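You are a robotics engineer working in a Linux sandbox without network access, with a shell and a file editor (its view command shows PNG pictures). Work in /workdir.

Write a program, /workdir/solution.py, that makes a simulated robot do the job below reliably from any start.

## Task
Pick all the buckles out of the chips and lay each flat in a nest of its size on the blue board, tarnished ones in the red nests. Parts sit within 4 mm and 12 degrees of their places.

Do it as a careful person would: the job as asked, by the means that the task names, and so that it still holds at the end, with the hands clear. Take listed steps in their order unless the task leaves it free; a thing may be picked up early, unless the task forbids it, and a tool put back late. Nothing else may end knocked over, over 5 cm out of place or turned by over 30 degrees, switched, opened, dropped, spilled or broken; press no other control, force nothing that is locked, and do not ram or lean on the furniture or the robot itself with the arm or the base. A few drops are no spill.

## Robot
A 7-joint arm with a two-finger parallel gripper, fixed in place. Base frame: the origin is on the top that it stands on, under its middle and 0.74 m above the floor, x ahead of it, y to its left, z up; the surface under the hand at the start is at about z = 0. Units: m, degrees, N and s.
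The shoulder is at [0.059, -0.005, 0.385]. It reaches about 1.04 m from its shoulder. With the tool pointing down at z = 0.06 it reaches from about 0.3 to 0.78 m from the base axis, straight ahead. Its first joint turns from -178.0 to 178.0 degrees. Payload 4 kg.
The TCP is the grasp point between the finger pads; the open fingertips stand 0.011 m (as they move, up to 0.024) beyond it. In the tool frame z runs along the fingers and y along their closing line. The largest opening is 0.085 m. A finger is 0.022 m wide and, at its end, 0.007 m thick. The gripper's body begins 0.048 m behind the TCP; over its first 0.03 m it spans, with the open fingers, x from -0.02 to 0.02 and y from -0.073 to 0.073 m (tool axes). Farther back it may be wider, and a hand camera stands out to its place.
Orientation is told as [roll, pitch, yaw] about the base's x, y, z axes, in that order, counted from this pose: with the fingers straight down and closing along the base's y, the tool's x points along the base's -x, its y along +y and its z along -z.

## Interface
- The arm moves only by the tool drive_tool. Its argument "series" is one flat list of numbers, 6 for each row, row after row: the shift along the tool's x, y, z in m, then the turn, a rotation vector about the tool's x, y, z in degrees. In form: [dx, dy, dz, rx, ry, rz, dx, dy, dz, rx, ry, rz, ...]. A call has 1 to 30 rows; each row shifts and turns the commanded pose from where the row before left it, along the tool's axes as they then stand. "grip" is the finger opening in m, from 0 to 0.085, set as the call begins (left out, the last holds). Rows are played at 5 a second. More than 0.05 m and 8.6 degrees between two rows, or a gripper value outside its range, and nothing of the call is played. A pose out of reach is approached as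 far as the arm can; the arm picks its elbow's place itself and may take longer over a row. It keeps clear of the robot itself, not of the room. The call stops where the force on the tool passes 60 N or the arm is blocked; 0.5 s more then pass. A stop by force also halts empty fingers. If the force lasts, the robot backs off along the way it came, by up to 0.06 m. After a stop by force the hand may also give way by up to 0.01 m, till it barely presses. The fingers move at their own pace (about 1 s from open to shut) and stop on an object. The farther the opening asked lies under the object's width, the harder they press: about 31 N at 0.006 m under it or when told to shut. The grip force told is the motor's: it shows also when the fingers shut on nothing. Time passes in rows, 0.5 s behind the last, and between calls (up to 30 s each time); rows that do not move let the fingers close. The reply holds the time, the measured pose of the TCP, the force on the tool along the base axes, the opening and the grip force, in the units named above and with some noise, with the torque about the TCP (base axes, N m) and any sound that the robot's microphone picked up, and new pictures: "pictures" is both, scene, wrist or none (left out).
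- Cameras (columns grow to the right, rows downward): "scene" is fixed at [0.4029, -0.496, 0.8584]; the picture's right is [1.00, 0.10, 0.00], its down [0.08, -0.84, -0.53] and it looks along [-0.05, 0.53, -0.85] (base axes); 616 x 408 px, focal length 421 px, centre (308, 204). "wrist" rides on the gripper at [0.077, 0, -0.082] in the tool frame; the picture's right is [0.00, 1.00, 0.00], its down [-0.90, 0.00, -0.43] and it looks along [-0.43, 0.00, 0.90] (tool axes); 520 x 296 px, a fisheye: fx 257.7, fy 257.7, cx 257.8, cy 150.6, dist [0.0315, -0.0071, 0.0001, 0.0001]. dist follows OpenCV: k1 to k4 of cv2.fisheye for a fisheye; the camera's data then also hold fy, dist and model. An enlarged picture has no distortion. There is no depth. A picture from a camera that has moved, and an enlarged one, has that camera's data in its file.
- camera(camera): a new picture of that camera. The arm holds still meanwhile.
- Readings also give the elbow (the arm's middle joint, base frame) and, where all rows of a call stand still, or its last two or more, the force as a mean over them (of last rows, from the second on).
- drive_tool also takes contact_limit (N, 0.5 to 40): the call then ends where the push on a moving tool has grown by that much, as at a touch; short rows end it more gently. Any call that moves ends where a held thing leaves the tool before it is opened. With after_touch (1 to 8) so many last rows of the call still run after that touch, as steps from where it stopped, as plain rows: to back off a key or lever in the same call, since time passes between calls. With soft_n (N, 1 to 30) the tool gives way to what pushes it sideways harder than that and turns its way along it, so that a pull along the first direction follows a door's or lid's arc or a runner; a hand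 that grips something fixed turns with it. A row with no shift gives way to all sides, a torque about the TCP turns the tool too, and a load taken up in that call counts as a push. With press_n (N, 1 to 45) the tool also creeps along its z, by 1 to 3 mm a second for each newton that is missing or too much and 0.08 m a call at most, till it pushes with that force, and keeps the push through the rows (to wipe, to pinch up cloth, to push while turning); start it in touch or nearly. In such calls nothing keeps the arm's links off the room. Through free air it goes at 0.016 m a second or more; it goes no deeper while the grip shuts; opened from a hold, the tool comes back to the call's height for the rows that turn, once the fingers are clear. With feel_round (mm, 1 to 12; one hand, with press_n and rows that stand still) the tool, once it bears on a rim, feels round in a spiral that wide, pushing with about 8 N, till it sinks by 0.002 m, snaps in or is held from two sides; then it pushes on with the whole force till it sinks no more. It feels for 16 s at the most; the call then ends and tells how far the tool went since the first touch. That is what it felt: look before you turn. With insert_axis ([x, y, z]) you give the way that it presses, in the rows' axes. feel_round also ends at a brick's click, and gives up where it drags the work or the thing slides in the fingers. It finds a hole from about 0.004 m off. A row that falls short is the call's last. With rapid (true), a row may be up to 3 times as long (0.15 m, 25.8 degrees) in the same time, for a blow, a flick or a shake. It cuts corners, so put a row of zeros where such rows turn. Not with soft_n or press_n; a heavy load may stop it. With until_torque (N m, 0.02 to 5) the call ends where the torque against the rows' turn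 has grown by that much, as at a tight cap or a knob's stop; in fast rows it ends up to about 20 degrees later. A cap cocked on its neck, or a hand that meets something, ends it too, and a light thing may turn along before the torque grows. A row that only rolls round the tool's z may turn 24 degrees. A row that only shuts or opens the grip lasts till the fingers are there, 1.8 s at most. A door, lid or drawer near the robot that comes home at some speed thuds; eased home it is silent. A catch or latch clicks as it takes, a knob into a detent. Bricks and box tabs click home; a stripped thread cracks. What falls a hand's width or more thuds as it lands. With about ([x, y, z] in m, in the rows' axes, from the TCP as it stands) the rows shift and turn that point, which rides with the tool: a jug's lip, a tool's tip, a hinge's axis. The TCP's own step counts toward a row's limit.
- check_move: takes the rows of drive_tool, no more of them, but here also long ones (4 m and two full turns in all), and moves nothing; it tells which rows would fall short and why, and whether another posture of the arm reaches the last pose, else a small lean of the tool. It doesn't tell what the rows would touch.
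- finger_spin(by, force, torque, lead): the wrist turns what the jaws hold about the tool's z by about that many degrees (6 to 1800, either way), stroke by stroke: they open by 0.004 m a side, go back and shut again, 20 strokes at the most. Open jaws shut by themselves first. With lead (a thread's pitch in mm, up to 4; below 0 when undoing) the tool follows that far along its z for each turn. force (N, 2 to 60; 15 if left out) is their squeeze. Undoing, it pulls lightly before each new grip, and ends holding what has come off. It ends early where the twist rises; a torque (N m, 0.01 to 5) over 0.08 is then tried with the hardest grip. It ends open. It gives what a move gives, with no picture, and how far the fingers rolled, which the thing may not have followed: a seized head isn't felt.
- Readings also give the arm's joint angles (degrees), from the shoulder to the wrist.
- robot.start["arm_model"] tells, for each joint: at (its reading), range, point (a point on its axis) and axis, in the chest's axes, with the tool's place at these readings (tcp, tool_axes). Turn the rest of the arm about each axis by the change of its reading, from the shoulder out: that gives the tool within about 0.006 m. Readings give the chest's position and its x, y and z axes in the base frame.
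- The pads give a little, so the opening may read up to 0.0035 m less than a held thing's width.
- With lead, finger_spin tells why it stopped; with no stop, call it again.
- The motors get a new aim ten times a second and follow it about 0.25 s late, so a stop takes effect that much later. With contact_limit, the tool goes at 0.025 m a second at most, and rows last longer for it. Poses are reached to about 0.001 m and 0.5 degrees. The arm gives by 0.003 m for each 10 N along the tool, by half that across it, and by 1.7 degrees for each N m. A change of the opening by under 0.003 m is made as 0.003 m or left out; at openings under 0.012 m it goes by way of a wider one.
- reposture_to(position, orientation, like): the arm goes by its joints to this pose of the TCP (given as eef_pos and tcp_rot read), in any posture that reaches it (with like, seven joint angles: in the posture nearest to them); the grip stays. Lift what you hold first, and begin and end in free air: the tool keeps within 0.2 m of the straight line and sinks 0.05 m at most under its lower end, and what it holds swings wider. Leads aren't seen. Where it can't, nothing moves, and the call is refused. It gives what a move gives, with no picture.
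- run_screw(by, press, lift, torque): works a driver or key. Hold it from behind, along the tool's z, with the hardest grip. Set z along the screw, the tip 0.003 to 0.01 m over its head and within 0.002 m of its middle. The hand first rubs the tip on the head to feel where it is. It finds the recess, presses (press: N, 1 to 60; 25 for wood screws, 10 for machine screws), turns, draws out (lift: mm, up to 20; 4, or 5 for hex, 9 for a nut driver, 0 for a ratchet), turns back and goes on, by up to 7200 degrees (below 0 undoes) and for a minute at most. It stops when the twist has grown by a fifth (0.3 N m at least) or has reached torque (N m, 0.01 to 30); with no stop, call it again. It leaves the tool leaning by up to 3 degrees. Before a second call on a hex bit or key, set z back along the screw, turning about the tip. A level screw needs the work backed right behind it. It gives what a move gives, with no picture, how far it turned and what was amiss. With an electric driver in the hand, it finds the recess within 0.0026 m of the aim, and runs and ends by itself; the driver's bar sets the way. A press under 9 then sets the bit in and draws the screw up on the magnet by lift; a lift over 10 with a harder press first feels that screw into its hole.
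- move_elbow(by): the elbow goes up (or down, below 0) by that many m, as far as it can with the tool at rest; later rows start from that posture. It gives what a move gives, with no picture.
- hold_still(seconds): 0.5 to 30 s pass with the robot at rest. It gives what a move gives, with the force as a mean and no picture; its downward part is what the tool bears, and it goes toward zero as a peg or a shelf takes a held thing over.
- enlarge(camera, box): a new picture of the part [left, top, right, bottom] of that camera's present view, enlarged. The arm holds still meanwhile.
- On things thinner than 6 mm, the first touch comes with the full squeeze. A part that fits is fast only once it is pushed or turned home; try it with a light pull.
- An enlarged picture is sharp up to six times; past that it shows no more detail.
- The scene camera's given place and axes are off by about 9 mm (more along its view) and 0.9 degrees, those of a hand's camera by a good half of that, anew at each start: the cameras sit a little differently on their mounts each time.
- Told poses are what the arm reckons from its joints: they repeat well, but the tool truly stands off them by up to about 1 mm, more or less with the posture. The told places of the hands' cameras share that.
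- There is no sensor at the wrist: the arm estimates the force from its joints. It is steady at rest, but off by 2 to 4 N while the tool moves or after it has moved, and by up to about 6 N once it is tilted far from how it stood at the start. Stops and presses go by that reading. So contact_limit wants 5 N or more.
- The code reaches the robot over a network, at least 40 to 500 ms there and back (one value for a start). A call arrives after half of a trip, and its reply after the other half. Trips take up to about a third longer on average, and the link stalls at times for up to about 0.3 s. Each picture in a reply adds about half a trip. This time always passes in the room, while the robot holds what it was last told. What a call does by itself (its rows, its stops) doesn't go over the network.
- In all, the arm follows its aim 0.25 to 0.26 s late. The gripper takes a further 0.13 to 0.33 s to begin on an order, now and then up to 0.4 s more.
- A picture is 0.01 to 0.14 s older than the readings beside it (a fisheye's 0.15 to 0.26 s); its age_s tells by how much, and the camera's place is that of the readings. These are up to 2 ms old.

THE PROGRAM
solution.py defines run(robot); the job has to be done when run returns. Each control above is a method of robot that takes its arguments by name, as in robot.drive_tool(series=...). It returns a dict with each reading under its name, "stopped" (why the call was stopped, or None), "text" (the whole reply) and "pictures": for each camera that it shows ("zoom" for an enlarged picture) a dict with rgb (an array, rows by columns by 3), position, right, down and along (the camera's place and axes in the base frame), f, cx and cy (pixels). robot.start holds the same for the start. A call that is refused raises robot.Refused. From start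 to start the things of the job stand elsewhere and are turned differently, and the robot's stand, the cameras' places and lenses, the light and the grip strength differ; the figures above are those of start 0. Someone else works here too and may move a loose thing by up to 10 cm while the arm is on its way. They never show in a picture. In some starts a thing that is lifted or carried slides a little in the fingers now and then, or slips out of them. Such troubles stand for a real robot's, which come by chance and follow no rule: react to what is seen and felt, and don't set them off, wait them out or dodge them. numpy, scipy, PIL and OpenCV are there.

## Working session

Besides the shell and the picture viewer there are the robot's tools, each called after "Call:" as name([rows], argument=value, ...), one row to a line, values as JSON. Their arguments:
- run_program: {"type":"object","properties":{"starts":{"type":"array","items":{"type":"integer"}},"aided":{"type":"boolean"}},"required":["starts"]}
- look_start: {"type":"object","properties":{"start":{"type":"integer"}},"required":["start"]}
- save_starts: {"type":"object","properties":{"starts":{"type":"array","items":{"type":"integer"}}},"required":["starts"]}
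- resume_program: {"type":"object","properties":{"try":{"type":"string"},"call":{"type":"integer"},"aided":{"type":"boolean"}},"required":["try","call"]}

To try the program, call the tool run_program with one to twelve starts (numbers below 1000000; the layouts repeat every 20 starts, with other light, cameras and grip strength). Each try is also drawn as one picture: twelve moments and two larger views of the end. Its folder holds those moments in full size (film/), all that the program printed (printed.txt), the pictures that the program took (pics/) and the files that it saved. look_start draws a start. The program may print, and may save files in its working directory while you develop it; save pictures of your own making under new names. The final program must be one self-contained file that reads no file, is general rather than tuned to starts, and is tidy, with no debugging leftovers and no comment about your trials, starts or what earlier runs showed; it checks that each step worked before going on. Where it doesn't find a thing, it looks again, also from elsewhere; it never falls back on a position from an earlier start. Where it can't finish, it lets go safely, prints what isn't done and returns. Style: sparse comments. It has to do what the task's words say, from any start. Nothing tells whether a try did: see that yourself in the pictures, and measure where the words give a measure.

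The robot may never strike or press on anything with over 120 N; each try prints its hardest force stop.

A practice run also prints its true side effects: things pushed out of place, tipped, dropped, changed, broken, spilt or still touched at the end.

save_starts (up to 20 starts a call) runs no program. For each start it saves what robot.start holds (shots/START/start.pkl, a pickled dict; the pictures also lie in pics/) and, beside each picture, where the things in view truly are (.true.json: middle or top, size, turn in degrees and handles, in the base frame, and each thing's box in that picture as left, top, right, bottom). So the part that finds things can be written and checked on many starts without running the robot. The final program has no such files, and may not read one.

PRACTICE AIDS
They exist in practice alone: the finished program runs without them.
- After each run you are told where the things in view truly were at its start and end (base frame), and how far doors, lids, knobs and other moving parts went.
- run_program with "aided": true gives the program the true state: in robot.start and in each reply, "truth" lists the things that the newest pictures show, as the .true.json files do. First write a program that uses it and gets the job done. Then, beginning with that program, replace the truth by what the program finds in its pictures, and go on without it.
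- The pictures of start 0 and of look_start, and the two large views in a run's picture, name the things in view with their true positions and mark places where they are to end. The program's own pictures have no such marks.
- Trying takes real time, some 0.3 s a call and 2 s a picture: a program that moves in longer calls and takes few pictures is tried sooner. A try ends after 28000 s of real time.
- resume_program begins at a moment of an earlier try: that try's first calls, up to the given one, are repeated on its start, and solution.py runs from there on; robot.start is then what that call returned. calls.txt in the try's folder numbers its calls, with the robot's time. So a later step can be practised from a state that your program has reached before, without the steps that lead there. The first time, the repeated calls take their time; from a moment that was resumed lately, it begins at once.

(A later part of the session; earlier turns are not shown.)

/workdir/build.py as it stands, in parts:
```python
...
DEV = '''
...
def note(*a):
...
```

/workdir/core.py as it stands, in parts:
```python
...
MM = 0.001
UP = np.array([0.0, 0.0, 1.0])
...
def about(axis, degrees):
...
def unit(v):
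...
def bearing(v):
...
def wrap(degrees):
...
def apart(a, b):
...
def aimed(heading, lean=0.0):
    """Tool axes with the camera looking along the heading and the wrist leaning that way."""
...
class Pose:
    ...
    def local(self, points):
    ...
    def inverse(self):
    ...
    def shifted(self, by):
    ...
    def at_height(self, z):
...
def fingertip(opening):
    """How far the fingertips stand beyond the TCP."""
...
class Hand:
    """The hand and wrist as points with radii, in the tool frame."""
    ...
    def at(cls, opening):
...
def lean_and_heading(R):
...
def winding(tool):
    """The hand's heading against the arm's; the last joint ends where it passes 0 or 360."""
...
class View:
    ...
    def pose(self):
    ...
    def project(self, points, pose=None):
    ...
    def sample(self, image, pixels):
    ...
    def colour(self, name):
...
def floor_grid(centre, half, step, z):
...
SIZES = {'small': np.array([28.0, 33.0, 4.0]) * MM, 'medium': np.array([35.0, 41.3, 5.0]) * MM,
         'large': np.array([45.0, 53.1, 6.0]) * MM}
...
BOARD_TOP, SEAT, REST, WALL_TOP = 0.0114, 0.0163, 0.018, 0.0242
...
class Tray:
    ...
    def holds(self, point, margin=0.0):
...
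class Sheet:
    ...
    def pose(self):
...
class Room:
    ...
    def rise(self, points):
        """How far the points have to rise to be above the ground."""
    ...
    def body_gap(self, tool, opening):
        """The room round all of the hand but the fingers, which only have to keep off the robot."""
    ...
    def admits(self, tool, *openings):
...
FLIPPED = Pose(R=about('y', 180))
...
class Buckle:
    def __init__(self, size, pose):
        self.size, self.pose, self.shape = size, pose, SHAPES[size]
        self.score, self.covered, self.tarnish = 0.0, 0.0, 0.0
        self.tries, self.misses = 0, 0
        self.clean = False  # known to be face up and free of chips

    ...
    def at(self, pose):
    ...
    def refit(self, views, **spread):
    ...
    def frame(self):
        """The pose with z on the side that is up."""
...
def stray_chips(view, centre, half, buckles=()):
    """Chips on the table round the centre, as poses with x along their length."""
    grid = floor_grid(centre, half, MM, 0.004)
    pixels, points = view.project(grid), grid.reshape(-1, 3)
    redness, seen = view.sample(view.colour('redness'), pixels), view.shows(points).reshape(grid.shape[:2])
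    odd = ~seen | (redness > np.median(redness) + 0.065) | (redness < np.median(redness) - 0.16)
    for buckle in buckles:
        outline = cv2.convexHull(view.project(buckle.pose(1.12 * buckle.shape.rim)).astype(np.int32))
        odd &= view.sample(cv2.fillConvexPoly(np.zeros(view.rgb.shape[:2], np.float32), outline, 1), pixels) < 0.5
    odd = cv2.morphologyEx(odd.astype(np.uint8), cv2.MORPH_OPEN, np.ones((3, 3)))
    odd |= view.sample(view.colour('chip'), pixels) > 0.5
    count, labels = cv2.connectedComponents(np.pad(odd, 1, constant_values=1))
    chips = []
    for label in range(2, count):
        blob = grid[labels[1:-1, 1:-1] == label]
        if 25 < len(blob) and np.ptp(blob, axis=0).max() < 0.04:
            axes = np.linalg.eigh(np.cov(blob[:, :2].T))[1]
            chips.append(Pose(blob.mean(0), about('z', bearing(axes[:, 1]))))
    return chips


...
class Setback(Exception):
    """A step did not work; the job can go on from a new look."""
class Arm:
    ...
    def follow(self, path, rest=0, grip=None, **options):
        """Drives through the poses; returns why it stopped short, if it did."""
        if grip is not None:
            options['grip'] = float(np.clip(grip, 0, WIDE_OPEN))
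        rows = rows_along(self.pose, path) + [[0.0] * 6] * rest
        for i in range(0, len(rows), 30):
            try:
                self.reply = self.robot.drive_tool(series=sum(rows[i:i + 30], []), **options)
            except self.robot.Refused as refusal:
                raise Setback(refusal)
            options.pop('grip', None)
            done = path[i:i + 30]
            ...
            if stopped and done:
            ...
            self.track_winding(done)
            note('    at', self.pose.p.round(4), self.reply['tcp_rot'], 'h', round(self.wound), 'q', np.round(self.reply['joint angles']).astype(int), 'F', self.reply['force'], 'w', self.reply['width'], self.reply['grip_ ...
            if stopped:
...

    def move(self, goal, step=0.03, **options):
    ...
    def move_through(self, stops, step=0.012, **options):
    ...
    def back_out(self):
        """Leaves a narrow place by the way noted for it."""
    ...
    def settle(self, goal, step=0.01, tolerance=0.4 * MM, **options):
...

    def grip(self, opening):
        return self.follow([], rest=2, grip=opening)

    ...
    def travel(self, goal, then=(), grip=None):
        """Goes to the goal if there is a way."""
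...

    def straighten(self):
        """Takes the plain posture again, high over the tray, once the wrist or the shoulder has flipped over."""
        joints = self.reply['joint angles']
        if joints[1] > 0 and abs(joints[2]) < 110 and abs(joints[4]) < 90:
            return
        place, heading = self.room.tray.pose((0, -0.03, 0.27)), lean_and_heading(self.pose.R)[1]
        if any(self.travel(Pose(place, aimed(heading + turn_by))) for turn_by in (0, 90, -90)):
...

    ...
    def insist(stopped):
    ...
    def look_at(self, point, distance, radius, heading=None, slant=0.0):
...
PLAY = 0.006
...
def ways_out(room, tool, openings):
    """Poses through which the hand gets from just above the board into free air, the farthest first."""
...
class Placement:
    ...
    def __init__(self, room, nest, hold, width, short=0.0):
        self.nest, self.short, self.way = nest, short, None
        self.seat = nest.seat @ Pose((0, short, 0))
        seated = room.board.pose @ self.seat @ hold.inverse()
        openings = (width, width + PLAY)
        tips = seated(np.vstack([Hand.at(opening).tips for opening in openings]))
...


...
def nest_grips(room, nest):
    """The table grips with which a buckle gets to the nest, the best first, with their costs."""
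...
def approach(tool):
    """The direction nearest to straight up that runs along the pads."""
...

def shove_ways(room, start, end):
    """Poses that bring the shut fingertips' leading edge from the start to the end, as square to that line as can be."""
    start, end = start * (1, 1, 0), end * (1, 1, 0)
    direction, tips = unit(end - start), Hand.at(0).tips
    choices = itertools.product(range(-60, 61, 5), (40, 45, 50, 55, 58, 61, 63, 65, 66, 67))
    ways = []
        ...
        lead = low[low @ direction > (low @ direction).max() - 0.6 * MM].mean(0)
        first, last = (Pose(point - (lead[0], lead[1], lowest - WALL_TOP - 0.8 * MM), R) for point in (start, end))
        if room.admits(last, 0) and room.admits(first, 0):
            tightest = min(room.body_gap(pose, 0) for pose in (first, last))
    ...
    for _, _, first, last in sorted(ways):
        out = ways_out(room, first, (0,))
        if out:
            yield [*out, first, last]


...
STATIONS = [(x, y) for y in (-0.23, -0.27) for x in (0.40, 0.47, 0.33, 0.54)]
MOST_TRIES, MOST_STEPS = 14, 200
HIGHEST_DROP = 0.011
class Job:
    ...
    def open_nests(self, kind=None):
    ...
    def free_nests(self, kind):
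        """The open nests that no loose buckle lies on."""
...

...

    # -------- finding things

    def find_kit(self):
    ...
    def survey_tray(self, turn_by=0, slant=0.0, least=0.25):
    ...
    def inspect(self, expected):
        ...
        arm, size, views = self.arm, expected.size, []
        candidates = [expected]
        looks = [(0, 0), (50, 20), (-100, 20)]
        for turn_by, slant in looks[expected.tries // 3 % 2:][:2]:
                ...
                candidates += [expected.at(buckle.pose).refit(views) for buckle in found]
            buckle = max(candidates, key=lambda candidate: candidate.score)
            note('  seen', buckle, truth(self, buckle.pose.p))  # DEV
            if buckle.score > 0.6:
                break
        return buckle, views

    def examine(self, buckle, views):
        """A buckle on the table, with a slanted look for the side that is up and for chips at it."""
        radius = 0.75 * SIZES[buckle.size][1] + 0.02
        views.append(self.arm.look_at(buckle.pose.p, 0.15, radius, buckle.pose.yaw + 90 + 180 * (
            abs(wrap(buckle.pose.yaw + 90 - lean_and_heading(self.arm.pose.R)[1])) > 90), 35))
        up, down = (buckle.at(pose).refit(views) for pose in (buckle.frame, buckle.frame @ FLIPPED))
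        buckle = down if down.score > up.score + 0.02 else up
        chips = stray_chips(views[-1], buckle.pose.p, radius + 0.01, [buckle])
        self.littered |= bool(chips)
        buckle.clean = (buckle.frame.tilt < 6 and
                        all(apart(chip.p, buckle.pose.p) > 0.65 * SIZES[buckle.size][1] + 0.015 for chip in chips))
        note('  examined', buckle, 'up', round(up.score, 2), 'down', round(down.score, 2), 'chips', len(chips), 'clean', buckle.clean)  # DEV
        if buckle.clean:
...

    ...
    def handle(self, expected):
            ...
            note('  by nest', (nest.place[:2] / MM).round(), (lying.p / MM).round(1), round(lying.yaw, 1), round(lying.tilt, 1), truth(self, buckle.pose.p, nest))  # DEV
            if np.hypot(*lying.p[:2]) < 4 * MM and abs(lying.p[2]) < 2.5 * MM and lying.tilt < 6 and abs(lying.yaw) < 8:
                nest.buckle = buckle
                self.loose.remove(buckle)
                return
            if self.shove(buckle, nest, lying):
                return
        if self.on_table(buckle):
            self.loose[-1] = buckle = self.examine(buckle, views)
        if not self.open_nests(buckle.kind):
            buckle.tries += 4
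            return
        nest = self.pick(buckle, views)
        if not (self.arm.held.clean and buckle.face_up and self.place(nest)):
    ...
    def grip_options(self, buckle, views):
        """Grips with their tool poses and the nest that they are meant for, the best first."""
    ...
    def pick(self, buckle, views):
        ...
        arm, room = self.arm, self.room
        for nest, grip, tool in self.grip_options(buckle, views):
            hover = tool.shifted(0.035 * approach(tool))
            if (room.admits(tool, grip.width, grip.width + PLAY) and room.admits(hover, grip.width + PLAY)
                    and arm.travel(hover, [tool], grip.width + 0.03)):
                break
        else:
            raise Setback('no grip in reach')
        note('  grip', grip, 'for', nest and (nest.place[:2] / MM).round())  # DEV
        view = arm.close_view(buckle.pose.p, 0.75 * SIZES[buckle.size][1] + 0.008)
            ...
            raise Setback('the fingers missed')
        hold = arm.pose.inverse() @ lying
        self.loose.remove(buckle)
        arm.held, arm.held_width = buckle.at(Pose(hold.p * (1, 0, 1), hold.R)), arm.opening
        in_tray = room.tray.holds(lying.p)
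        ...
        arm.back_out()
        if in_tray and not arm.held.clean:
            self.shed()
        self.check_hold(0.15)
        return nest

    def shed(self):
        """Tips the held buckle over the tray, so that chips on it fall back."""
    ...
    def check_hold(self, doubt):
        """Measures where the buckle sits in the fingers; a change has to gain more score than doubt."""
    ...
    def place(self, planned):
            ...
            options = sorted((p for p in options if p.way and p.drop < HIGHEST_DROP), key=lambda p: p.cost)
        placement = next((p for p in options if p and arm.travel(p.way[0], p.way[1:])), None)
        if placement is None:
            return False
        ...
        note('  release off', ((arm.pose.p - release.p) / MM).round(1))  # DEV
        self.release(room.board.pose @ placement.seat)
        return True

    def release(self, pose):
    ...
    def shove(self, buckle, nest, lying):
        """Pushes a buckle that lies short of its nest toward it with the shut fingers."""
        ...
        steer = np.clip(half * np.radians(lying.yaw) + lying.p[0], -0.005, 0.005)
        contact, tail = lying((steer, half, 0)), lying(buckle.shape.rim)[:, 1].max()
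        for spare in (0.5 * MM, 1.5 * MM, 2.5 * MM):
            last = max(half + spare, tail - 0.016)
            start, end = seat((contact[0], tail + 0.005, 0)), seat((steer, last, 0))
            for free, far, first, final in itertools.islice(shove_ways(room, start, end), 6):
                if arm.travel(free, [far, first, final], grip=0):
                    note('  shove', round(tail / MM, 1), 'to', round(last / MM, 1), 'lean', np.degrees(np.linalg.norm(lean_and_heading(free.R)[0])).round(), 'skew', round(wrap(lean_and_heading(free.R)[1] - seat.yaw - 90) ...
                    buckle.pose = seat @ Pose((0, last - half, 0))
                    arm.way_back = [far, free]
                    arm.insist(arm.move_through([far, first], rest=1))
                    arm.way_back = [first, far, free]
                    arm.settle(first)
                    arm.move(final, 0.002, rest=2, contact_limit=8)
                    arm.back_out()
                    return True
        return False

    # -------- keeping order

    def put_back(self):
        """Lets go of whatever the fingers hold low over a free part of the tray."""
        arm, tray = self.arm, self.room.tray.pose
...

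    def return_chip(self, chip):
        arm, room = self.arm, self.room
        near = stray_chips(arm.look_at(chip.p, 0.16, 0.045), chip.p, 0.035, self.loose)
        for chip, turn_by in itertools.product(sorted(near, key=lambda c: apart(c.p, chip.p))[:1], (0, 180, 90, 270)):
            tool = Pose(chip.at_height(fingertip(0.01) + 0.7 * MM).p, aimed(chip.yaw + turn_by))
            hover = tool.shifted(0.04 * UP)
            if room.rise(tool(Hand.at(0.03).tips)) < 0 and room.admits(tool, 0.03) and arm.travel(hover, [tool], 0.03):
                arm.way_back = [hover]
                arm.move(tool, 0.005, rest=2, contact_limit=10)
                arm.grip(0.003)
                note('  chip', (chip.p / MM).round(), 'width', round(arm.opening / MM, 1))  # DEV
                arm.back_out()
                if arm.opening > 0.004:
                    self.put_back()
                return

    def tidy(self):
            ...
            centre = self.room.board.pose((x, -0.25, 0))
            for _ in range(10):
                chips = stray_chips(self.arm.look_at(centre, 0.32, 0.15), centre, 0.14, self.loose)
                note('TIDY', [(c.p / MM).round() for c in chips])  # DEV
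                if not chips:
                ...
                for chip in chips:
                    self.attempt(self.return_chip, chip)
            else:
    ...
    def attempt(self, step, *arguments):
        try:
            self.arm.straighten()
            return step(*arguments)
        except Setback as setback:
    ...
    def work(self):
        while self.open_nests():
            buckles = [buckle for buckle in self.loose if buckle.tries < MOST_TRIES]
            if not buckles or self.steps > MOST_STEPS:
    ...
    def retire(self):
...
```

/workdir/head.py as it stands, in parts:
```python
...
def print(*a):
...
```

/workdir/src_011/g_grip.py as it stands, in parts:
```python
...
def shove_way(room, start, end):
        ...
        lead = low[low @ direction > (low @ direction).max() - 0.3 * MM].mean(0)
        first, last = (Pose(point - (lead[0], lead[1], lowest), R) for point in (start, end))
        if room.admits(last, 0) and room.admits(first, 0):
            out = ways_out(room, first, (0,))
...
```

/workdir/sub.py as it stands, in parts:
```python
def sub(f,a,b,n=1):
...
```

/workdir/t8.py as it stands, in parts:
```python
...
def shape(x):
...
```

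View /workdir/v/a.png

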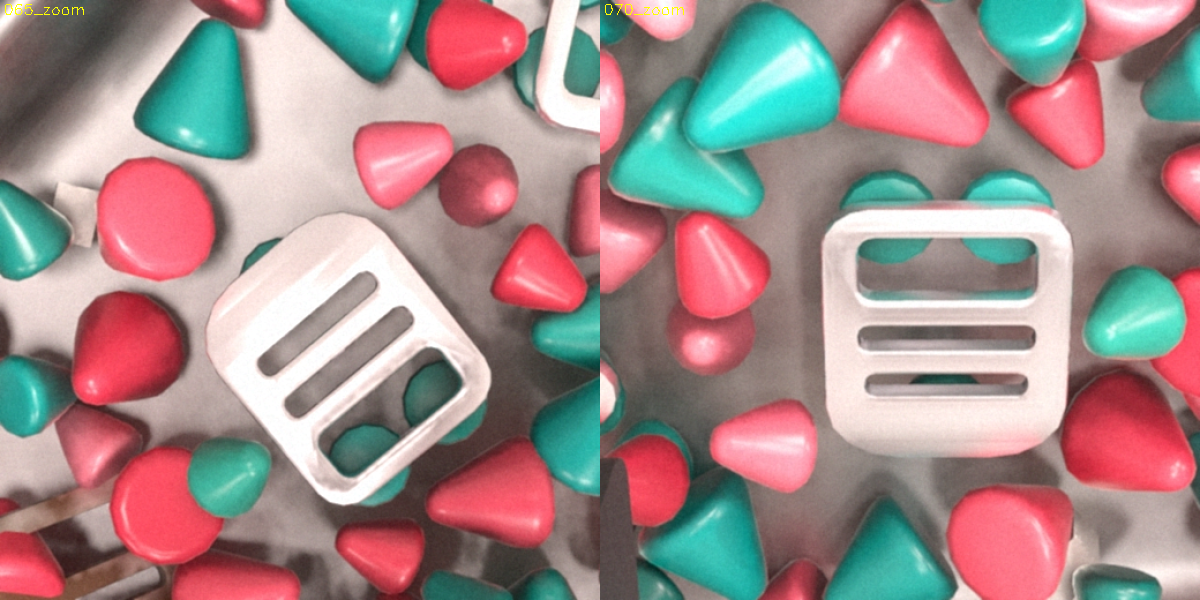

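```bash
cd /workdir && cp -r src src_016 && cat sub.py && cat > e1.py <<'EOF'
from sub import sub
# ---- shove
sub('g', '''def shove_ways(room, start, end):
    """Poses that bring the shut fingertips' leading edge from the start to the end, as square to that line as can be."""
    start, end = start * (1, 1, 0), end * (1, 1, 0)
    direction, tips = unit(end - start), Hand.at(0).tips
''', '''def shove_ways(room, start, end):
    """Poses that bring the shut fingertips' leading edge from the start to the end, as square to that line as can be."""
    direction, tips = unit((end - start) * (1, 1, 0)), Hand.at(0).tips
''')
sub('g', '''        first, last = (Pose(point - (lead[0], lead[1], lowest - WALL_TOP - 0.8 * MM), R) for point in (start, end))
''', '''        first, last = (Pose(point - (lead[0], lead[1], lowest), R) for point in (start, end))
''')
sub('g', '''        out = ways_out(room, first, (0,))
        if out:
            yield [*out, first, last]
''', '''        above = first.at_height(last.p[2] + 0.002)
        out = ways_out(room, above, (0,))
        if out:
            yield [*out, above, first, last]


def resting(short):
    """How a small buckle lies that is so far short of its seat: on the walls, tipped in, or seated."""
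    if short > 0.019:
        return Pose((0, short, 0.006))
    return Pose((0, short, 0.004), about('x', 15)) if short > 0.003 else Pose()
''')
sub('h', '''        contact, tail = lying((steer, half, 0)), lying(buckle.shape.rim)[:, 1].max()
        for spare in (0.5 * MM, 1.5 * MM, 2.5 * MM):
            last = max(half + spare, tail - 0.016)
            start, end = seat((contact[0], tail + 0.005, 0)), seat((steer, last, 0))
            for free, far, first, final in itertools.islice(shove_ways(room, start, end), 6):
                if arm.travel(free, [far, first, final], grip=0):
                    note('  shove', round(tail / MM, 1), 'to', round(last / MM, 1), 'lean', np.degrees(np.linalg.norm(lean_and_heading(free.R)[0])).round(), 'skew', round(wrap(lean_and_heading(free.R)[1] - seat.yaw - 90)), 'gap', round(room.body_gap(final, 0) / MM, 1))  # DEV
                    buckle.pose = seat @ Pose((0, last - half, 0))
                    arm.way_back = [far, free]
                    arm.insist(arm.move_through([far, first], rest=1))
                    arm.way_back = [first, far, free]
                    arm.settle(first)
                    arm.move(final, 0.002, rest=2, contact_limit=8)
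                    arm.back_out()
                    return True
        return False
''', '''        contact, tail = lying((steer, half, 0)), lying(buckle.shape.rim)[:, 1].max()
        low = np.clip(seat(contact)[2] - 2.5 * MM, REST + SIZES[nest.size][2] + 0.3 * MM, WALL_TOP - 0.3 * MM)
        start = np.r_[seat((contact[0], tail + 0.005 + 0.5 * max(seat(contact)[2] - WALL_TOP, 0), 0))[:2], low]
        ends = [np.r_[seat((steer, max(half + spare * MM, tail - 0.016), 0))[:2], WALL_TOP + MM] for spare in (0.5, 1.5, 2.5)]
        way = arm.reach(((way[0], way[1:], 0), (*way, end))
                        for end in ends for way in itertools.islice(shove_ways(room, start, end), 0, 9, 3))
        if not way:
            return False
        free, far, above, first, final, end = way
        short = seat.local(end)[1] - half
        note('  shove', round(tail / MM, 1), 'to', round((short + half) / MM, 1), 'low', round(low / MM, 1), 'lean', np.degrees(np.linalg.norm(lean_and_heading(free.R)[0])).round(), 'skew', round(wrap(lean_and_heading(free.R)[1] - seat.yaw - 90)), 'gap', round(room.body_gap(final, 0) / MM, 1))  # DEV
        buckle.guesses = [buckle.pose] + [seat @ resting(s) for s in (short - 0.004, short + 0.004)]
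        buckle.pose = seat @ resting(short)
        arm.way_back = [far, free]
        arm.insist(arm.move_through([far, above], rest=1))
        arm.way_back = [above, far, free]
        arm.settle(above)
        arm.skim(first, final)
        arm.back_out()
        return True
''')
sub('f', '''    def grip(self, opening):
''', '''    def skim(self, first, last):
        """Slides from one pose to the other as low as the first, and a little higher each time that it meets a wall."""
        back, height = unit((first.p - last.p) * (1, 1, 0)), first.p[2]
        if self.move(first, MM, rest=1, contact_limit=6):
            height = self.pose.p[2] + 0.5 * MM
        while height < last.p[2] + MM and self.move(last.at_height(height), 0.002, rest=1, contact_limit=7):
            note('    climb', round((height - last.p[2]) / MM + 1, 1), 'left', round((self.pose.p - last.p) @ back / MM, 1))  # DEV
            height += 0.8 * MM
            self.move(Pose(self.pose.p + 0.002 * back, last.R).at_height(height), rest=1)

    def grip(self, opening):
''')
# ---- posture
sub('f', '''    def straighten(self):
        """Takes the plain posture again, high over the tray, once the wrist or the shoulder has flipped over."""
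        joints = self.reply['joint angles']
        if joints[1] > 0 and abs(joints[2]) < 110 and abs(joints[4]) < 90:
            return
''', '''    def reach(self, options):
        """Of pairs of a journey and its purpose, makes the first journey that has a way, if need be from the plain posture."""
        tried = []
        for journey, purpose in options:
            if self.travel(*journey):
                return purpose
            tried.append((journey, purpose))
        if tried:
            self.straighten()
        return next((purpose for journey, purpose in tried if self.travel(*journey)), None)

    @property
    def flipped(self):
        joints = self.reply['joint angles']
        return joints[1] < 0 or abs(joints[2]) > 110 or abs(joints[4]) > 90

    def straighten(self):
        """Takes the plain posture again, high over the tray."""
        joints = self.reply['joint angles']  # DEV
''')
sub('h', '''            self.arm.straighten()
            return step''', '''            if self.arm.flipped:
                self.arm.straighten()
            return step''')
sub('h', '''        for nest, grip, tool in self.grip_options(buckle, views):
            hover = tool.shifted(0.035 * approach(tool))
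            if (room.admits(tool, grip.width, grip.width + PLAY) and room.admits(hover, grip.width + PLAY)
                    and arm.travel(hover, [tool], grip.width + 0.03)):
                break
        else:
            raise Setback('no grip in reach')
''', '''        options = ((nest, grip, tool, tool.shifted(0.035 * approach(tool))) for nest, grip, tool in self.grip_options(buckle, views))
        choice = arm.reach(itertools.islice((
            ((hover, [tool], grip.width + 0.03), (nest, grip, tool, hover)) for nest, grip, tool, hover in options
            if room.admits(tool, grip.width, grip.width + PLAY) and room.admits(hover, grip.width + PLAY)), 15))
        if not choice:
            raise Setback('no grip in reach')
        nest, grip, tool, hover = choice
''')
sub('h', '''        placement = next((p for p in options if p and arm.travel(p.way[0], p.way[1:])), None)
''', '''        placement = arm.reach(((p.way[0], p.way[1:]), p) for p in options if p)
''')
# ---- inspect
sub('e', '''        self.tries, self.misses = 0, 0
''', '''        self.tries, self.misses, self.guesses = 0, 0, []
''')
sub('h', '''        candidates = [expected]
        looks''', '''        candidates = [expected.at(pose) for pose in [expected.pose, *expected.guesses]]

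        def likelihood(candidate):
            return candidate.score - 0.15 * (expected.clean and candidate.pose.R[:, 1] @ expected.pose.R[:, 1] < 0)

        looks''')
sub('h', '''            buckle = max(candidates, key=lambda candidate: candidate.score)
            note(''', '''            buckle = max(candidates, key=likelihood)
            note(''')
sub('h', '''                break
        return buckle, views

    def examine(self, buckle, views):
        """A buckle on the table, with a slanted look for the side that is up and for chips at it."""
        radius = 0.75 * SIZES[buckle.size][1] + 0.02
        views.append(self.arm.look_at(buckle.pose.p, 0.15, radius, buckle.pose.yaw + 90 + 180 * (
            abs(wrap(buckle.pose.yaw + 90 - lean_and_heading(self.arm.pose.R)[1])) > 90), 35))
        up, down = (buckle.at(pose).refit(views) for pose in (buckle.frame, buckle.frame @ FLIPPED))
        buckle = down if down.score > up.score + 0.02 else up
        chips = stray_chips(views[-1], buckle.pose.p, radius + 0.01, [buckle])
''', '''                break
        buckle.guesses = []
        return buckle, views

    def check_side(self, buckle, views):
        """The buckle with the side up that its arch shows in slanted looks."""
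        heading, lead = lean_and_heading(self.arm.pose.R)[1], 0
        heading += wrap(2 * (buckle.frame.yaw - heading)) / 2
        for turn_by in (0, 90):
            views.append(self.arm.look_at(buckle.pose.p, 0.15, 0.75 * SIZES[buckle.size][1] + 0.02, heading + turn_by, 40))
            up, down = (buckle.at(pose).refit(views[-1:]) for pose in (buckle.frame, buckle.frame @ FLIPPED))
            lead += up.score - down.score
            note('  side', 'up', round(up.score, 2), 'down', round(down.score, 2))  # DEV
            if abs(lead) > 0.1:
                break
        return buckle.at(buckle.frame if lead > -0.02 else buckle.frame @ FLIPPED).refit(views)

    def examine(self, buckle, views):
        """A buckle on the table, with the side that is up and whether it is clear of chips."""
        buckle = self.check_side(buckle, views)
        chips = stray_chips(views[-1], buckle.pose.p, 0.75 * SIZES[buckle.size][1] + 0.03, [buckle])
''')
sub('h', '''note('  examined', buckle, 'up', round(up.score, 2), 'down', round(down.score, 2), 'chips\'''', '''note('  examined', buckle, 'chips\'''')
sub('h', '''            if np.hypot(*lying.p[:2]) < 4 * MM and abs(lying.p[2]) < 2.5 * MM and lying.tilt < 6 and abs(lying.yaw) < 8:
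                nest.buckle = buckle
                self.loose.remove(buckle)
                return
            if self.shove(buckle, nest, lying):
                return
''', '''            if np.hypot(*lying.p[:2]) < 4 * MM and abs(lying.p[2]) < 2.5 * MM and lying.tilt < 6 and abs(lying.yaw) < 8:
                if not buckle.clean:
                    self.loose[-1] = buckle = self.check_side(buckle, views)
                if buckle.face_up:
                    nest.buckle, buckle.clean = buckle, True
                    self.loose.remove(buckle)
                    return
            elif buckle.shoves < MOST_SHOVES and self.shove(buckle, nest, lying):
                return
''')
sub('e', "self.tries, self.misses, self.guesses = 0, 0, []", "self.tries, self.misses, self.shoves, self.guesses = 0, 0, 0, []")
sub('h', "MOST_TRIES, MOST_STEPS = 14, 200", "MOST_TRIES, MOST_SHOVES, MOST_STEPS = 16, 8, 250")
sub('h', '''        buckle.pose = seat @ resting(short)
''', '''        buckle.pose, buckle.shoves, buckle.tries = seat @ resting(short), buckle.shoves + 1, buckle.tries - 1
''')
sub('h', '''        hold = arm.pose.inverse() @ lying
        self.loose.remove(buckle)
''', '''        hold, buckle.shoves = arm.pose.inverse() @ lying, 0
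        self.loose.remove(buckle)
''')
sub('h', '''        if in_tray and not arm.held.clean:
            self.shed()
        self.check_hold(0.15)
        return nest
''', '''        if in_tray:
            if not arm.held.clean:
                self.shed()
            self.check_hold(0.15)
        return nest
''')
sub('h', '''        self.release(room.board.pose @ placement.seat)
''', '''        self.release(room.board.pose @ nest.seat @ resting(placement.short))
''')
sub('g', '''        self.seat = nest.seat @ Pose((0, short, 0))
        seated = room.board.pose @ self.seat @ hold.inverse()
''', '''        seated = room.board.pose @ nest.seat @ Pose((0, short, 0)) @ hold.inverse()
''')
sub('h', '''        if not self.open_nests(buckle.kind):
            buckle.tries += 4
            return
''', '''        if self.has_to_wait(buckle):
            return
''')
sub('h', '''    # -------- finding things
''', '''    def has_to_wait(self, buckle):
        """Whether no nest is free for a buckle that is in nobody's way."""
        return not self.free_nests(buckle.kind) and self.room.board.height(buckle.pose.p[None])[0] == 0

    # -------- finding things
''')
sub('h', "buckles = [buckle for buckle in self.loose if buckle.tries < MOST_TRIES]", "buckles = [buckle for buckle in self.loose if buckle.tries < MOST_TRIES and not self.has_to_wait(buckle)]")
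# ---- chips
sub('e', '''            axes = np.linalg.eigh(np.cov(blob[:, :2].T))[1]
            chips.append(Pose(blob.mean(0), about('z', bearing(axes[:, 1]))))
''', '''            R = min((about('z', yaw) for yaw in range(0, 180, 6)), key=lambda R: np.ptp(blob @ R[:, 1]))
            chips.append(Pose(R @ ((blob @ R).min(0) + (blob @ R).max(0)) / 2, R))
''')
sub('e', "as poses with x along their length.", "as poses with y across their least width.")
sub('h', '''    def return_chip(self, chip):
        arm, room = self.arm, self.room
        near = stray_chips(arm.look_at(chip.p, 0.16, 0.045), chip.p, 0.035, self.loose)
        for chip, turn_by in itertools.product(sorted(near, key=lambda c: apart(c.p, chip.p))[:1], (0, 180, 90, 270)):
            tool = Pose(chip.at_height(fingertip(0.01) + 0.7 * MM).p, aimed(chip.yaw + turn_by))
            hover = tool.shifted(0.04 * UP)
            if room.rise(tool(Hand.at(0.03).tips)) < 0 and room.admits(tool, 0.03) and arm.travel(hover, [tool], 0.03):
                arm.way_back = [hover]
                arm.move(tool, 0.005, rest=2, contact_limit=10)
                arm.grip(0.003)
                note('  chip', (chip.p / MM).round(), 'width', round(arm.opening / MM, 1))  # DEV
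                arm.back_out()
                if arm.opening > 0.004:
                    self.put_back()
                return
''', '''    def return_chip(self, chip, twist):
        """Takes a chip off the table with a light grip, since a hard one shoots it away."""
        arm, room = self.arm, self.room
        near = stray_chips(arm.look_at(chip.p, 0.16, 0.045), chip.p, 0.035, self.loose)
        for chip, turn_by in itertools.product(sorted(near, key=lambda c: apart(c.p, chip.p))[:1], (0, 180, 90, 270)):
            tool = Pose(chip.at_height(fingertip(0.01) + 1.2 * MM).p, aimed(chip.yaw + twist + turn_by))
            hover = tool.shifted(0.03 * UP)
            if (room.rise(tool(Hand.at(0.03).tips)) < 0 and room.admits(tool, 0.03) and 15 < winding(tool) < 345
                    and arm.travel(hover, [tool], 0.03)):
                arm.way_back = [hover]
                arm.move(tool, 0.005, rest=2, contact_limit=10)
                for opening in np.arange(0.0186, 0.002, -0.0032):
                    arm.grip(opening)
                    if arm.reply['grip_force'] > 2.5:
                        break
                note('  chip', (chip.p / MM).round(), 'asked', round(opening / MM, 1), 'width', round(arm.opening / MM, 1), arm.reply['grip_force'])  # DEV
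                arm.back_out()
                note('  lifted', round(arm.opening / MM, 1), arm.reply['grip_force'])  # DEV
                if arm.reply['grip_force'] > 1:
                    self.put_back()
                return
''')
sub('h', '''            for _ in range(10):
                chips = stray_chips(self.arm.look_at(centre, 0.32, 0.15), centre, 0.14, self.loose)
''', '''            for twist in (0, 0, 90, 45) * 3:
                chips = [chip for chip in stray_chips(self.arm.look_at(centre, 0.32, 0.15), centre, 0.14, self.loose)
                         if all(apart(chip.p, buckle.pose.p) > 0.05 for buckle in self.loose)]
''')
sub('h', "self.attempt(self.return_chip, chip)", "self.attempt(self.return_chip, chip, twist)")
EOF
python3 e1.py && python3 build.py core && python3 -c "import core"
cat > x_exp.py <<'EOF'
LIMIT = 1900
def hard(job):
    room = job.room
    hard = [i for i in range(8) if nest_grips(room, room.board.nests[i]) and room.board.nests[i].grips[0][0] > 10]
    keep = set(hard) | {i + 4 for i in hard if i < 4}
    note('KEEP', keep)
    for i, nest in enumerate(room.board.nests):
        if i not in keep: nest.buckle = Buckle(nest.size, room.board.pose @ nest.seat)
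    job.survey_tray()
    job.loose = [b for b in job.loose if b.score > 0.4 and job.open_nests(b.kind)]
    job.work()
    job.attempt(job.tidy)
    job.retire()
    print('open', [room.board.nests.index(n) for n in job.open_nests()])
def fetch(job, k, n):
    arm, room = job.arm, job.room
    centre = room.tray.pose(((-0.11, 0, 0.11)[k % 3], (-0.05, 0.05)[k // 3 % 2], 0.008))
    v = arm.look_at(centre, 0.25, 0.07)
    grid = floor_grid(centre, 0.06, MM, 0.008); found = []
    for name in ('pink', 'teal'):
        m = (v.sample(v.colour(name), v.project(grid)) > 0.5).astype(np.uint8)
        count, labels = cv2.connectedComponents(m)
        for l in range(1, count):
            blob = grid[labels == l]
            if 70 < len(blob) < 260 and np.ptp(blob, axis=0).max() < 0.023 and room.tray.holds(blob.mean(0), 0.035): found.append(blob.mean(0))
    busy = 1.0 * (v.sample(v.colour('chip'), v.project(grid)) > 0.5) + 3.0 * (v.sample(v.rgb, v.project(grid)).min(-1) > 200)
    def crowd(o):
        l = Pose(o[0], about('z', o[1])).local(grid); m = (abs(l[..., 0]) < 0.012) & (abs(l[..., 1]) < 0.021) & (np.hypot(l[..., 0], l[..., 1]) > 0.009)
        return busy[m].mean() + (m.sum() < 650)
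    got = 0
    for p, yaw in sorted(((p, min(range(0, 180, 15), key=lambda y: crowd((p, y)))) for p in found), key=crowd)[:n]:
        yaw += 180 * (not 90 < winding(Pose(p, aimed(yaw))) < 270)
        tool = Pose((*p[:2], fingertip(0.01) + 0.004), aimed(yaw))
        if not arm.travel(tool.shifted(0.03 * UP), grip=0.023): continue
        arm.move(tool, 0.005, contact_limit=10)
        for w in np.arange(0.0186, 0.002, -0.0032):
            arm.grip(w)
            if arm.reply['grip_force'] > 4: break
        arm.move(tool.shifted(0.05 * UP), rest=1)
        note('FETCH', round(arm.opening / MM, 1), arm.reply['grip_force'])
        if arm.reply['grip_force'] > 1:
            arm.travel(Pose(room.board.pose((0.33 + 0.06 * got, -0.24 - 0.04 * (got % 2), 0.04)), tool.R)); arm.grip(0.04); got += 1
def chips(job):
    for k in range(6):
        job.attempt(fetch, job, k, 4)
        note('TIDIED', job.attempt(job.tidy))
def run(robot):
    job = Job(robot); job.find_kit(); p = job.room.board.pose.p
    if abs(p[1] - 0.1987) < 0.01 and p[0] > 0.22: chips(job)
    else: hard(job)
EOF
python3 build.py x_exp.py
```

```text
def sub(f,a,b,n=1):
    f='/workdir/src/'+{'a':'a_geometry','b':'b_robot','c':'c_view','d':'d_kit','e':'e_buckle','f':'f_arm','g':'g_grip','h':'h_job'}[f]+'.py'
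    s=open(f).read(); assert a in s,(f,a); open(f,'w').write(s.replace(a,b,n))
```

Call:
run_program(starts=[57,60,69,56,63,48,51], aided=true)

```text
start 57: the program ran to its end; ended at 1128 s after 756 calls; force stops 0; side effects: none; picture: runs/017_start57/film.png
truly, at the start (base frame, m): small buckle middle [0.474, 0.038, 0.017], turned -170.0 degrees; small buckle middle [0.425, 0.083, 0.012], turned -100.0 degrees; tarnished buckle middle [0.528, -0.016, 0.014], turned -17.0 degrees; tarnished buckle middle [0.33, 0.012, 0.016], turned 170.0 degrees; small buckle middle [0.593, -0.076, 0.017], turned -91.0 degrees; small buckle middle [0.461, -0.124, 0.012], turned 91.0 degrees; small buckle middle [0.489, -0.057, 0.017], turned 61.0 degrees; small buckle middle [0.375, 0.051, 0.017], turned 39.0 degrees; medium buckle middle [0.339, -0.098, 0.022], turned 137.0 degrees; medium buckle middle [0.468, -0.209, 0.022], turned -101.0 degrees; medium buckle middle [0.432, -0.012, 0.022], turned -68.0 degrees; medium buckle middle [0.284, -0.039, 0.022], turned -159.0 degrees; large buckle middle [0.51, -0.173, 0.023], turned 31.0 degrees; large buckle middle [0.393, -0.056, 0.023], turned 34.0 degrees; large buckle middle [0.559, -0.132, 0.023], turned 49.0 degrees; large buckle middle [0.41, -0.16, 0.023], turned 32.0 degrees
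truly, at the end (base frame, m): small buckle middle [0.088, 0.16, 0.024], turned -40.0 degrees; tarnished buckle middle [0.53, -0.015, 0.013], turned -12.0 degrees; tarnished buckle middle [0.33, 0.006, 0.015], turned 178.0 degrees; small buckle middle [0.122, 0.194, 0.02], turned -45.0 degrees; small buckle middle [0.461, -0.13, 0.006], turned 96.0 degrees; small buckle middle [0.071, 0.245, 0.02], turned -45.0 degrees; small buckle middle [0.368, 0.044, 0.014], turned 45.0 degrees; medium buckle middle [0.339, -0.098, 0.022], turned 137.0 degrees; medium buckle middle [0.468, -0.209, 0.022], turned -101.0 degrees; medium buckle middle [0.432, -0.012, 0.022], turned -68.0 degrees; medium buckle middle [0.284, -0.039, 0.022], turned -158.0 degrees; large buckle middle [0.51, -0.173, 0.023], turned 31.0 degrees; large buckle middle [0.393, -0.056, 0.023], turned 34.0 degrees; large buckle middle [0.559, -0.132, 0.023], turned 49.0 degrees; large buckle middle [0.41, -0.16, 0.023], turned 32.0 degrees; leaflet middle [0.482, 0.255, 0.133], turned -43.0 degrees
open [1]

start 60: the program ran to its end; ended at 921 s after 560 calls; force stops 0; side effects: none; picture: runs/017_start60/film.png
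truly, at the start (base frame, m): small buckle middle [0.479, 0.031, 0.017], turned -170.0 degrees; small buckle middle [0.417, 0.096, 0.017], turned -101.0 degrees; tarnished buckle middle [0.534, -0.007, 0.013], turned -21.0 degrees; tarnished buckle middle [0.347, -0.006, 0.012], turned -168.0 degrees; small buckle middle [0.593, -0.076, 0.017], turned -91.0 degrees; small buckle middle [0.464, -0.12, 0.013], turned 125.0 degrees; small buckle middle [0.492, -0.062, 0.017], turned 69.0 degrees; small buckle middle [0.384, 0.044, 0.016], turned 47.0 degrees; medium buckle middle [0.339, -0.098, 0.022], turned 137.0 degrees; medium buckle middle [0.465, -0.212, 0.022], turned -99.0 degrees; medium buckle middle [0.432, -0.012, 0.022], turned -68.0 degrees; medium buckle middle [0.284, -0.039, 0.022], turned -159.0 degrees; large buckle middle [0.506, -0.175, 0.023], turned 33.0 degrees; large buckle middle [0.393, -0.056, 0.023], turned 34.0 degrees; large buckle middle [0.559, -0.132, 0.023], turned 49.0 degrees; large buckle middle [0.41, -0.16, 0.023], turned 33.0 degrees
truly, at the end (base frame, m): small buckle middle [0.085, 0.157, 0.02], turned -45.0 degrees; small buckle middle [0.07, 0.245, 0.02], turned -45.0 degrees; tarnished buckle middle [0.534, -0.007, 0.013], turned -21.0 degrees; tarnished buckle middle [0.349, -0.006, 0.012], turned -168.0 degrees; small buckle middle [0.466, -0.123, 0.012], turned 124.0 degrees; small buckle middle [0.364, 0.048, 0.015], turned -39.0 degrees; small buckle middle [0.122, 0.194, 0.02], turned -46.0 degrees; medium buckle middle [0.339, -0.098, 0.022], turned 137.0 degrees; medium buckle middle [0.465, -0.212, 0.022], turned -99.0 degrees; medium buckle middle [0.432, -0.012, 0.022], turned -68.0 degrees; medium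 buckle middle [0.284, -0.039, 0.022], turned -159.0 degrees; large buckle middle [0.506, -0.175, 0.023], turned 33.0 degrees; large buckle middle [0.393, -0.056, 0.023], turned 34.0 degrees; large buckle middle [0.559, -0.132, 0.023], turned 49.0 degrees; large buckle middle [0.41, -0.16, 0.023], turned 33.0 degrees; leaflet middle [0.416, 0.316, 0.133], turned -43.0 degrees
open []

start 69: the program ran to its end; ended at 1853 s after 1240 calls; force stops 1, the hardest at 68 N; side effects: none; picture: runs/017_start69/film.png
truly, at the start (base frame, m): small buckle middle [0.477, 0.04, 0.017], turned -172.0 degrees; small buckle middle [0.415, 0.091, 0.017], turned -99.0 degrees; tarnished buckle middle [0.538, -0.009, 0.015], turned -20.0 degrees; tarnished buckle middle [0.336, 0.009, 0.017], turned -163.0 degrees; small buckle middle [0.593, -0.076, 0.017], turned -91.0 degrees; small buckle middle [0.445, -0.11, 0.017], turned 112.0 degrees; small buckle middle [0.507, -0.067, 0.016], turned 70.0 degrees; small buckle middle [0.37, 0.064, 0.016], turned 44.0 degrees; medium buckle middle [0.339, -0.098, 0.022], turned 137.0 degrees; medium buckle middle [0.468, -0.209, 0.022], turned -101.0 degrees; medium buckle middle [0.432, -0.012, 0.022], turned -68.0 degrees; medium buckle middle [0.284, -0.039, 0.022], turned -159.0 degrees; large buckle middle [0.51, -0.173, 0.023], turned 31.0 degrees; large buckle middle [0.393, -0.056, 0.023], turned 34.0 degrees; large buckle middle [0.559, -0.132, 0.023], turned 49.0 degrees; large buckle middle [0.41, -0.16, 0.023], turned 33.0 degrees
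truly, at the end (base frame, m): small buckle middle [0.088, 0.161, 0.024], turned -45.0 degrees; small buckle middle [0.071, 0.245, 0.02], turned -45.0 degrees; tarnished buckle middle [0.536, -0.008, 0.014], turned -21.0 degrees; tarnished buckle middle [0.338, 0.009, 0.018], turned -169.0 degrees; small buckle middle [0.312, -0.006, 0.013], turned 170.0 degrees; small buckle middle [0.506, -0.067, 0.016], turned 69.0 degrees; small buckle middle [0.123, 0.194, 0.02], turned 133.0 degrees; medium buckle middle [0.339, -0.098, 0.022], turned 137.0 degrees; medium buckle middle [0.468, -0.209, 0.022], turned -101.0 degrees; medium buckle middle [0.432, -0.012, 0.022], turned -68.0 degrees; medium buckle middle [0.284, -0.039, 0.022], turned -159.0 degrees; large buckle middle [0.51, -0.173, 0.023], turned 31.0 degrees; large buckle middle [0.393, -0.056, 0.023], turned 34.0 degrees; large buckle middle [0.559, -0.132, 0.023], turned 49.0 degrees; large buckle middle [0.41, -0.16, 0.023], turned 33.0 degrees; leaflet middle [0.49, 0.264, 0.133], turned -45.0 degrees
open [0, 1]

start 56: the program ran to its end; ended at 1076 s after 721 calls; force stops 0; side effects: none; picture: runs/017_start56/film.png
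truly, at the start (base frame, m): small buckle middle [0.409, 0.362, 0.017], turned -125.0 degrees; small buckle middle [0.327, 0.358, 0.017], turned -54.0 degrees; tarnished buckle middle [0.498, 0.36, 0.017], turned 22.0 degrees; tarnished buckle middle [0.315, 0.234, 0.016], turned -99.0 degrees; small buckle middle [0.571, 0.365, 0.017], turned -51.0 degrees; small buckle middle [0.492, 0.237, 0.017], turned 157.0 degrees; small buckle middle [0.517, 0.295, 0.012], turned 124.0 degrees; small buckle middle [0.309, 0.302, 0.015], turned 97.0 degrees; medium buckle middle [0.409, 0.17, 0.022], turned -178.0 degrees; medium buckle middle [0.587, 0.182, 0.022], turned -52.0 degrees; medium buckle middle [0.414, 0.297, 0.022], turned -23.0 degrees; medium buckle middle [0.328, 0.173, 0.022], turned -114.0 degrees; large buckle middle [0.588, 0.238, 0.023], turned 80.0 degrees; large buckle middle [0.418, 0.239, 0.023], turned 79.0 degrees; large buckle middle [0.589, 0.302, 0.023], turned 94.0 degrees; large buckle middle [0.503, 0.177, 0.023], turned 77.0 degrees
truly, at the end (base frame, m): small buckle middle [-0.024, 0.223, 0.02], turned 0.0 degrees; tarnished buckle middle [0.498, 0.36, 0.017], turned 22.0 degrees; tarnished buckle middle [0.31, 0.236, 0.013], turned -98.0 degrees; small buckle middle [0.049, 0.225, 0.02], turned 0.0 degrees; small buckle middle [0.517, 0.295, 0.012], turned 124.0 degrees; small buckle middle [0.308, 0.302, 0.015], turned 94.0 degrees; medium buckle middle [0.409, 0.17, 0.022], turned -178.0 degrees; medium buckle middle [0.587, 0.182, 0.022], turned -52.0 degrees; medium buckle middle [0.414, 0.297, 0.022], turned -23.0 degrees; medium buckle middle [0.328, 0.173, 0.022], turned -114.0 degrees; large buckle middle [0.588, 0.238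, 0.023], turned 80.0 degrees; large buckle middle [0.418, 0.239, 0.023], turned 79.0 degrees; large buckle middle [0.589, 0.302, 0.023], turned 94.0 degrees; large buckle middle [0.503, 0.177, 0.023], turned 77.0 degrees; leaflet middle [0.26, 0.534, 0.133], turned 0.0 degrees
open [0, 1]

start 63: the program ran to its end; ended at 1481 s after 1084 calls; force stops 0; side effects: none; picture: runs/017_start63/film.png
truly, at the start (base frame, m): small buckle middle [0.419, 0.37, 0.014], turned -133.0 degrees; small buckle middle [0.327, 0.363, 0.017], turned -56.0 degrees; tarnished buckle middle [0.498, 0.367, 0.017], turned 27.0 degrees; tarnished buckle middle [0.311, 0.234, 0.014], turned -107.0 degrees; small buckle middle [0.568, 0.363, 0.017], turned -49.0 degrees; small buckle middle [0.492, 0.237, 0.017], turned 157.0 degrees; small buckle middle [0.492, 0.308, 0.017], turned 117.0 degrees; small buckle middle [0.332, 0.304, 0.017], turned 81.0 degrees; medium buckle middle [0.409, 0.17, 0.022], turned -178.0 degrees; medium buckle middle [0.579, 0.183, 0.022], turned -56.0 degrees; medium buckle middle [0.414, 0.297, 0.022], turned -23.0 degrees; medium buckle middle [0.329, 0.176, 0.022], turned -109.0 degrees; large buckle middle [0.583, 0.239, 0.023], turned 76.0 degrees; large buckle middle [0.418, 0.239, 0.023], turned 79.0 degrees; large buckle middle [0.589, 0.302, 0.023], turned 94.0 degrees; large buckle middle [0.503, 0.177, 0.023], turned 77.0 degrees
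truly, at the end (base frame, m): small buckle middle [0.423, 0.371, 0.013], turned -122.0 degrees; small buckle middle [0.049, 0.223, 0.02], turned 0.0 degrees; tarnished buckle middle [0.498, 0.367, 0.017], turned 27.0 degrees; tarnished buckle middle [0.31, 0.236, 0.013], turned -113.0 degrees; small buckle middle [-0.023, 0.223, 0.02], turned -1.0 degrees; medium buckle middle [0.409, 0.17, 0.022], turned -178.0 degrees; medium buckle middle [0.579, 0.183, 0.022], turned -56.0 degrees; medium buckle middle [0.414, 0.297, 0.022], turned -23.0 degrees; medium buckle middle [0.329, 0.176, 0.022], turned -109.0 degrees; large buckle middle [0.583, 0.239, 0.023], turned 76.0 degrees; large buckle middle [0.418, 0.239, 0.023], turned 79.0 degrees; large buckle middle [0.589, 0.302, 0.023], turned 94.0 degrees; large buckle middle [0.503, 0.177, 0.023], turned 77.0 degrees; leaflet middle [0.258, 0.527, 0.133], turned 0.0 degrees
open [0]

start 48: the program ran to its end; ended at 943 s after 597 calls; force stops 0; side effects: none; picture: runs/017_start48/film.png
truly, at the start (base frame, m): small buckle middle [0.545, 0.038, 0.017], turned -170.0 degrees; small buckle middle [0.492, 0.085, 0.015], turned -113.0 degrees; tarnished buckle middle [0.611, -0.03, 0.017], turned -17.0 degrees; tarnished buckle middle [0.398, 0.017, 0.016], turned -157.0 degrees; small buckle middle [0.673, -0.088, 0.012], turned -92.0 degrees; small buckle middle [0.515, -0.11, 0.017], turned 112.0 degrees; small buckle middle [0.559, -0.065, 0.017], turned 60.0 degrees; small buckle middle [0.438, 0.044, 0.012], turned 72.0 degrees; medium buckle middle [0.413, -0.104, 0.022], turned 138.0 degrees; medium buckle middle [0.539, -0.209, 0.022], turned -101.0 degrees; medium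 buckle middle [0.503, -0.012, 0.022], turned -68.0 degrees; medium buckle middle [0.355, -0.039, 0.022], turned -159.0 degrees; large buckle middle [0.581, -0.173, 0.023], turned 31.0 degrees; large buckle middle [0.464, -0.056, 0.023], turned 34.0 degrees; large buckle middle [0.63, -0.132, 0.023], turned 49.0 degrees; large buckle middle [0.48, -0.16, 0.023], turned 32.0 degrees
truly, at the end (base frame, m): small buckle middle [0.545, 0.038, 0.017], turned -170.0 degrees; small buckle middle [0.494, 0.082, 0.014], turned -144.0 degrees; tarnished buckle middle [0.605, -0.029, 0.017], turned -15.0 degrees; tarnished buckle middle [0.396, 0.005, 0.015], turned -142.0 degrees; small buckle middle [0.671, -0.094, 0.006], turned -99.0 degrees; small buckle middle [0.496, -0.13, 0.012], turned 171.0 degrees; small buckle middle [0.549, -0.067, 0.014], turned 68.0 degrees; small buckle middle [0.438, 0.043, 0.012], turned 68.0 degrees; medium buckle middle [0.42, -0.096, 0.022], turned 140.0 degrees; medium buckle middle [0.539, -0.209, 0.022], turned -101.0 degrees; medium buckle middle [0.495, 0.032, 0.019], turned -116.0 degrees; medium buckle middle [0.355, -0.039, 0.022], turned -159.0 degrees; large buckle middle [0.567, -0.164, 0.03], turned 94.0 degrees; large buckle middle [0.455, -0.057, 0.022], turned 52.0 degrees; large buckle middle [0.608, -0.139, 0.017], turned 33.0 degrees; large buckle middle [0.48, -0.16, 0.023], turned 32.0 degrees

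start 51: the program ran to its end; ended at 1278 s after 883 calls; force stops 0; side effects: none; picture: runs/017_start51/film.png
truly, at the start (base frame, m): small buckle middle [0.545, 0.038, 0.017], turned -170.0 degrees; small buckle middle [0.487, 0.095, 0.017], turned -97.0 degrees; tarnished buckle middle [0.613, -0.024, 0.017], turned -16.0 degrees; tarnished buckle middle [0.403, 0.0, 0.017], turned -161.0 degrees; small buckle middle [0.657, -0.072, 0.017], turned -92.0 degrees; small buckle middle [0.537, -0.119, 0.013], turned 118.0 degrees; small buckle middle [0.576, -0.073, 0.016], turned 77.0 degrees; small buckle middle [0.45, 0.039, 0.016], turned 29.0 degrees; medium buckle middle [0.409, -0.098, 0.022], turned 137.0 degrees; medium buckle middle [0.536, -0.215, 0.022], turned -102.0 degrees; medium buckle middle [0.503, -0.012, 0.022], turned -68.0 degrees; medium buckle middle [0.355, -0.039, 0.022], turned -159.0 degrees; large buckle middle [0.578, -0.179, 0.023], turned 30.0 degrees; large buckle middle [0.464, -0.056, 0.023], turned 34.0 degrees; large buckle middle [0.63, -0.132, 0.023], turned 49.0 degrees; large buckle middle [0.48, -0.16, 0.023], turned 32.0 degrees
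truly, at the end (base frame, m): small buckle middle [0.54, 0.022, 0.014], turned 168.0 degrees; small buckle middle [0.486, 0.095, 0.017], turned -97.0 degrees; tarnished buckle middle [0.613, -0.024, 0.017], turned -16.0 degrees; tarnished buckle middle [0.394, 0.011, 0.017], turned -147.0 degrees; small buckle middle [0.657, -0.072, 0.017], turned -92.0 degrees; small buckle middle [0.527, -0.116, 0.016], turned 146.0 degrees; small buckle middle [0.583, -0.073, 0.014], turned 69.0 degrees; small buckle middle [0.438, 0.043, 0.012], turned 62.0 degrees; medium buckle middle [0.408, -0.099, 0.022], turned 140.0 degrees; medium buckle middle [0.536, -0.215, 0.022], turned -102.0 degrees; medium buckle middle [0.495, -0.004, 0.018], turned -76.0 degrees; large buckle middle [0.569, -0.188, 0.019], turned 49.0 degrees; large buckle middle [0.456, -0.065, 0.022], turned -4.0 degrees; large buckle middle [0.609, -0.145, 0.017], turned 49.0 degrees; large buckle middle [0.497, -0.141, 0.016], turned 50.0 degrees
```

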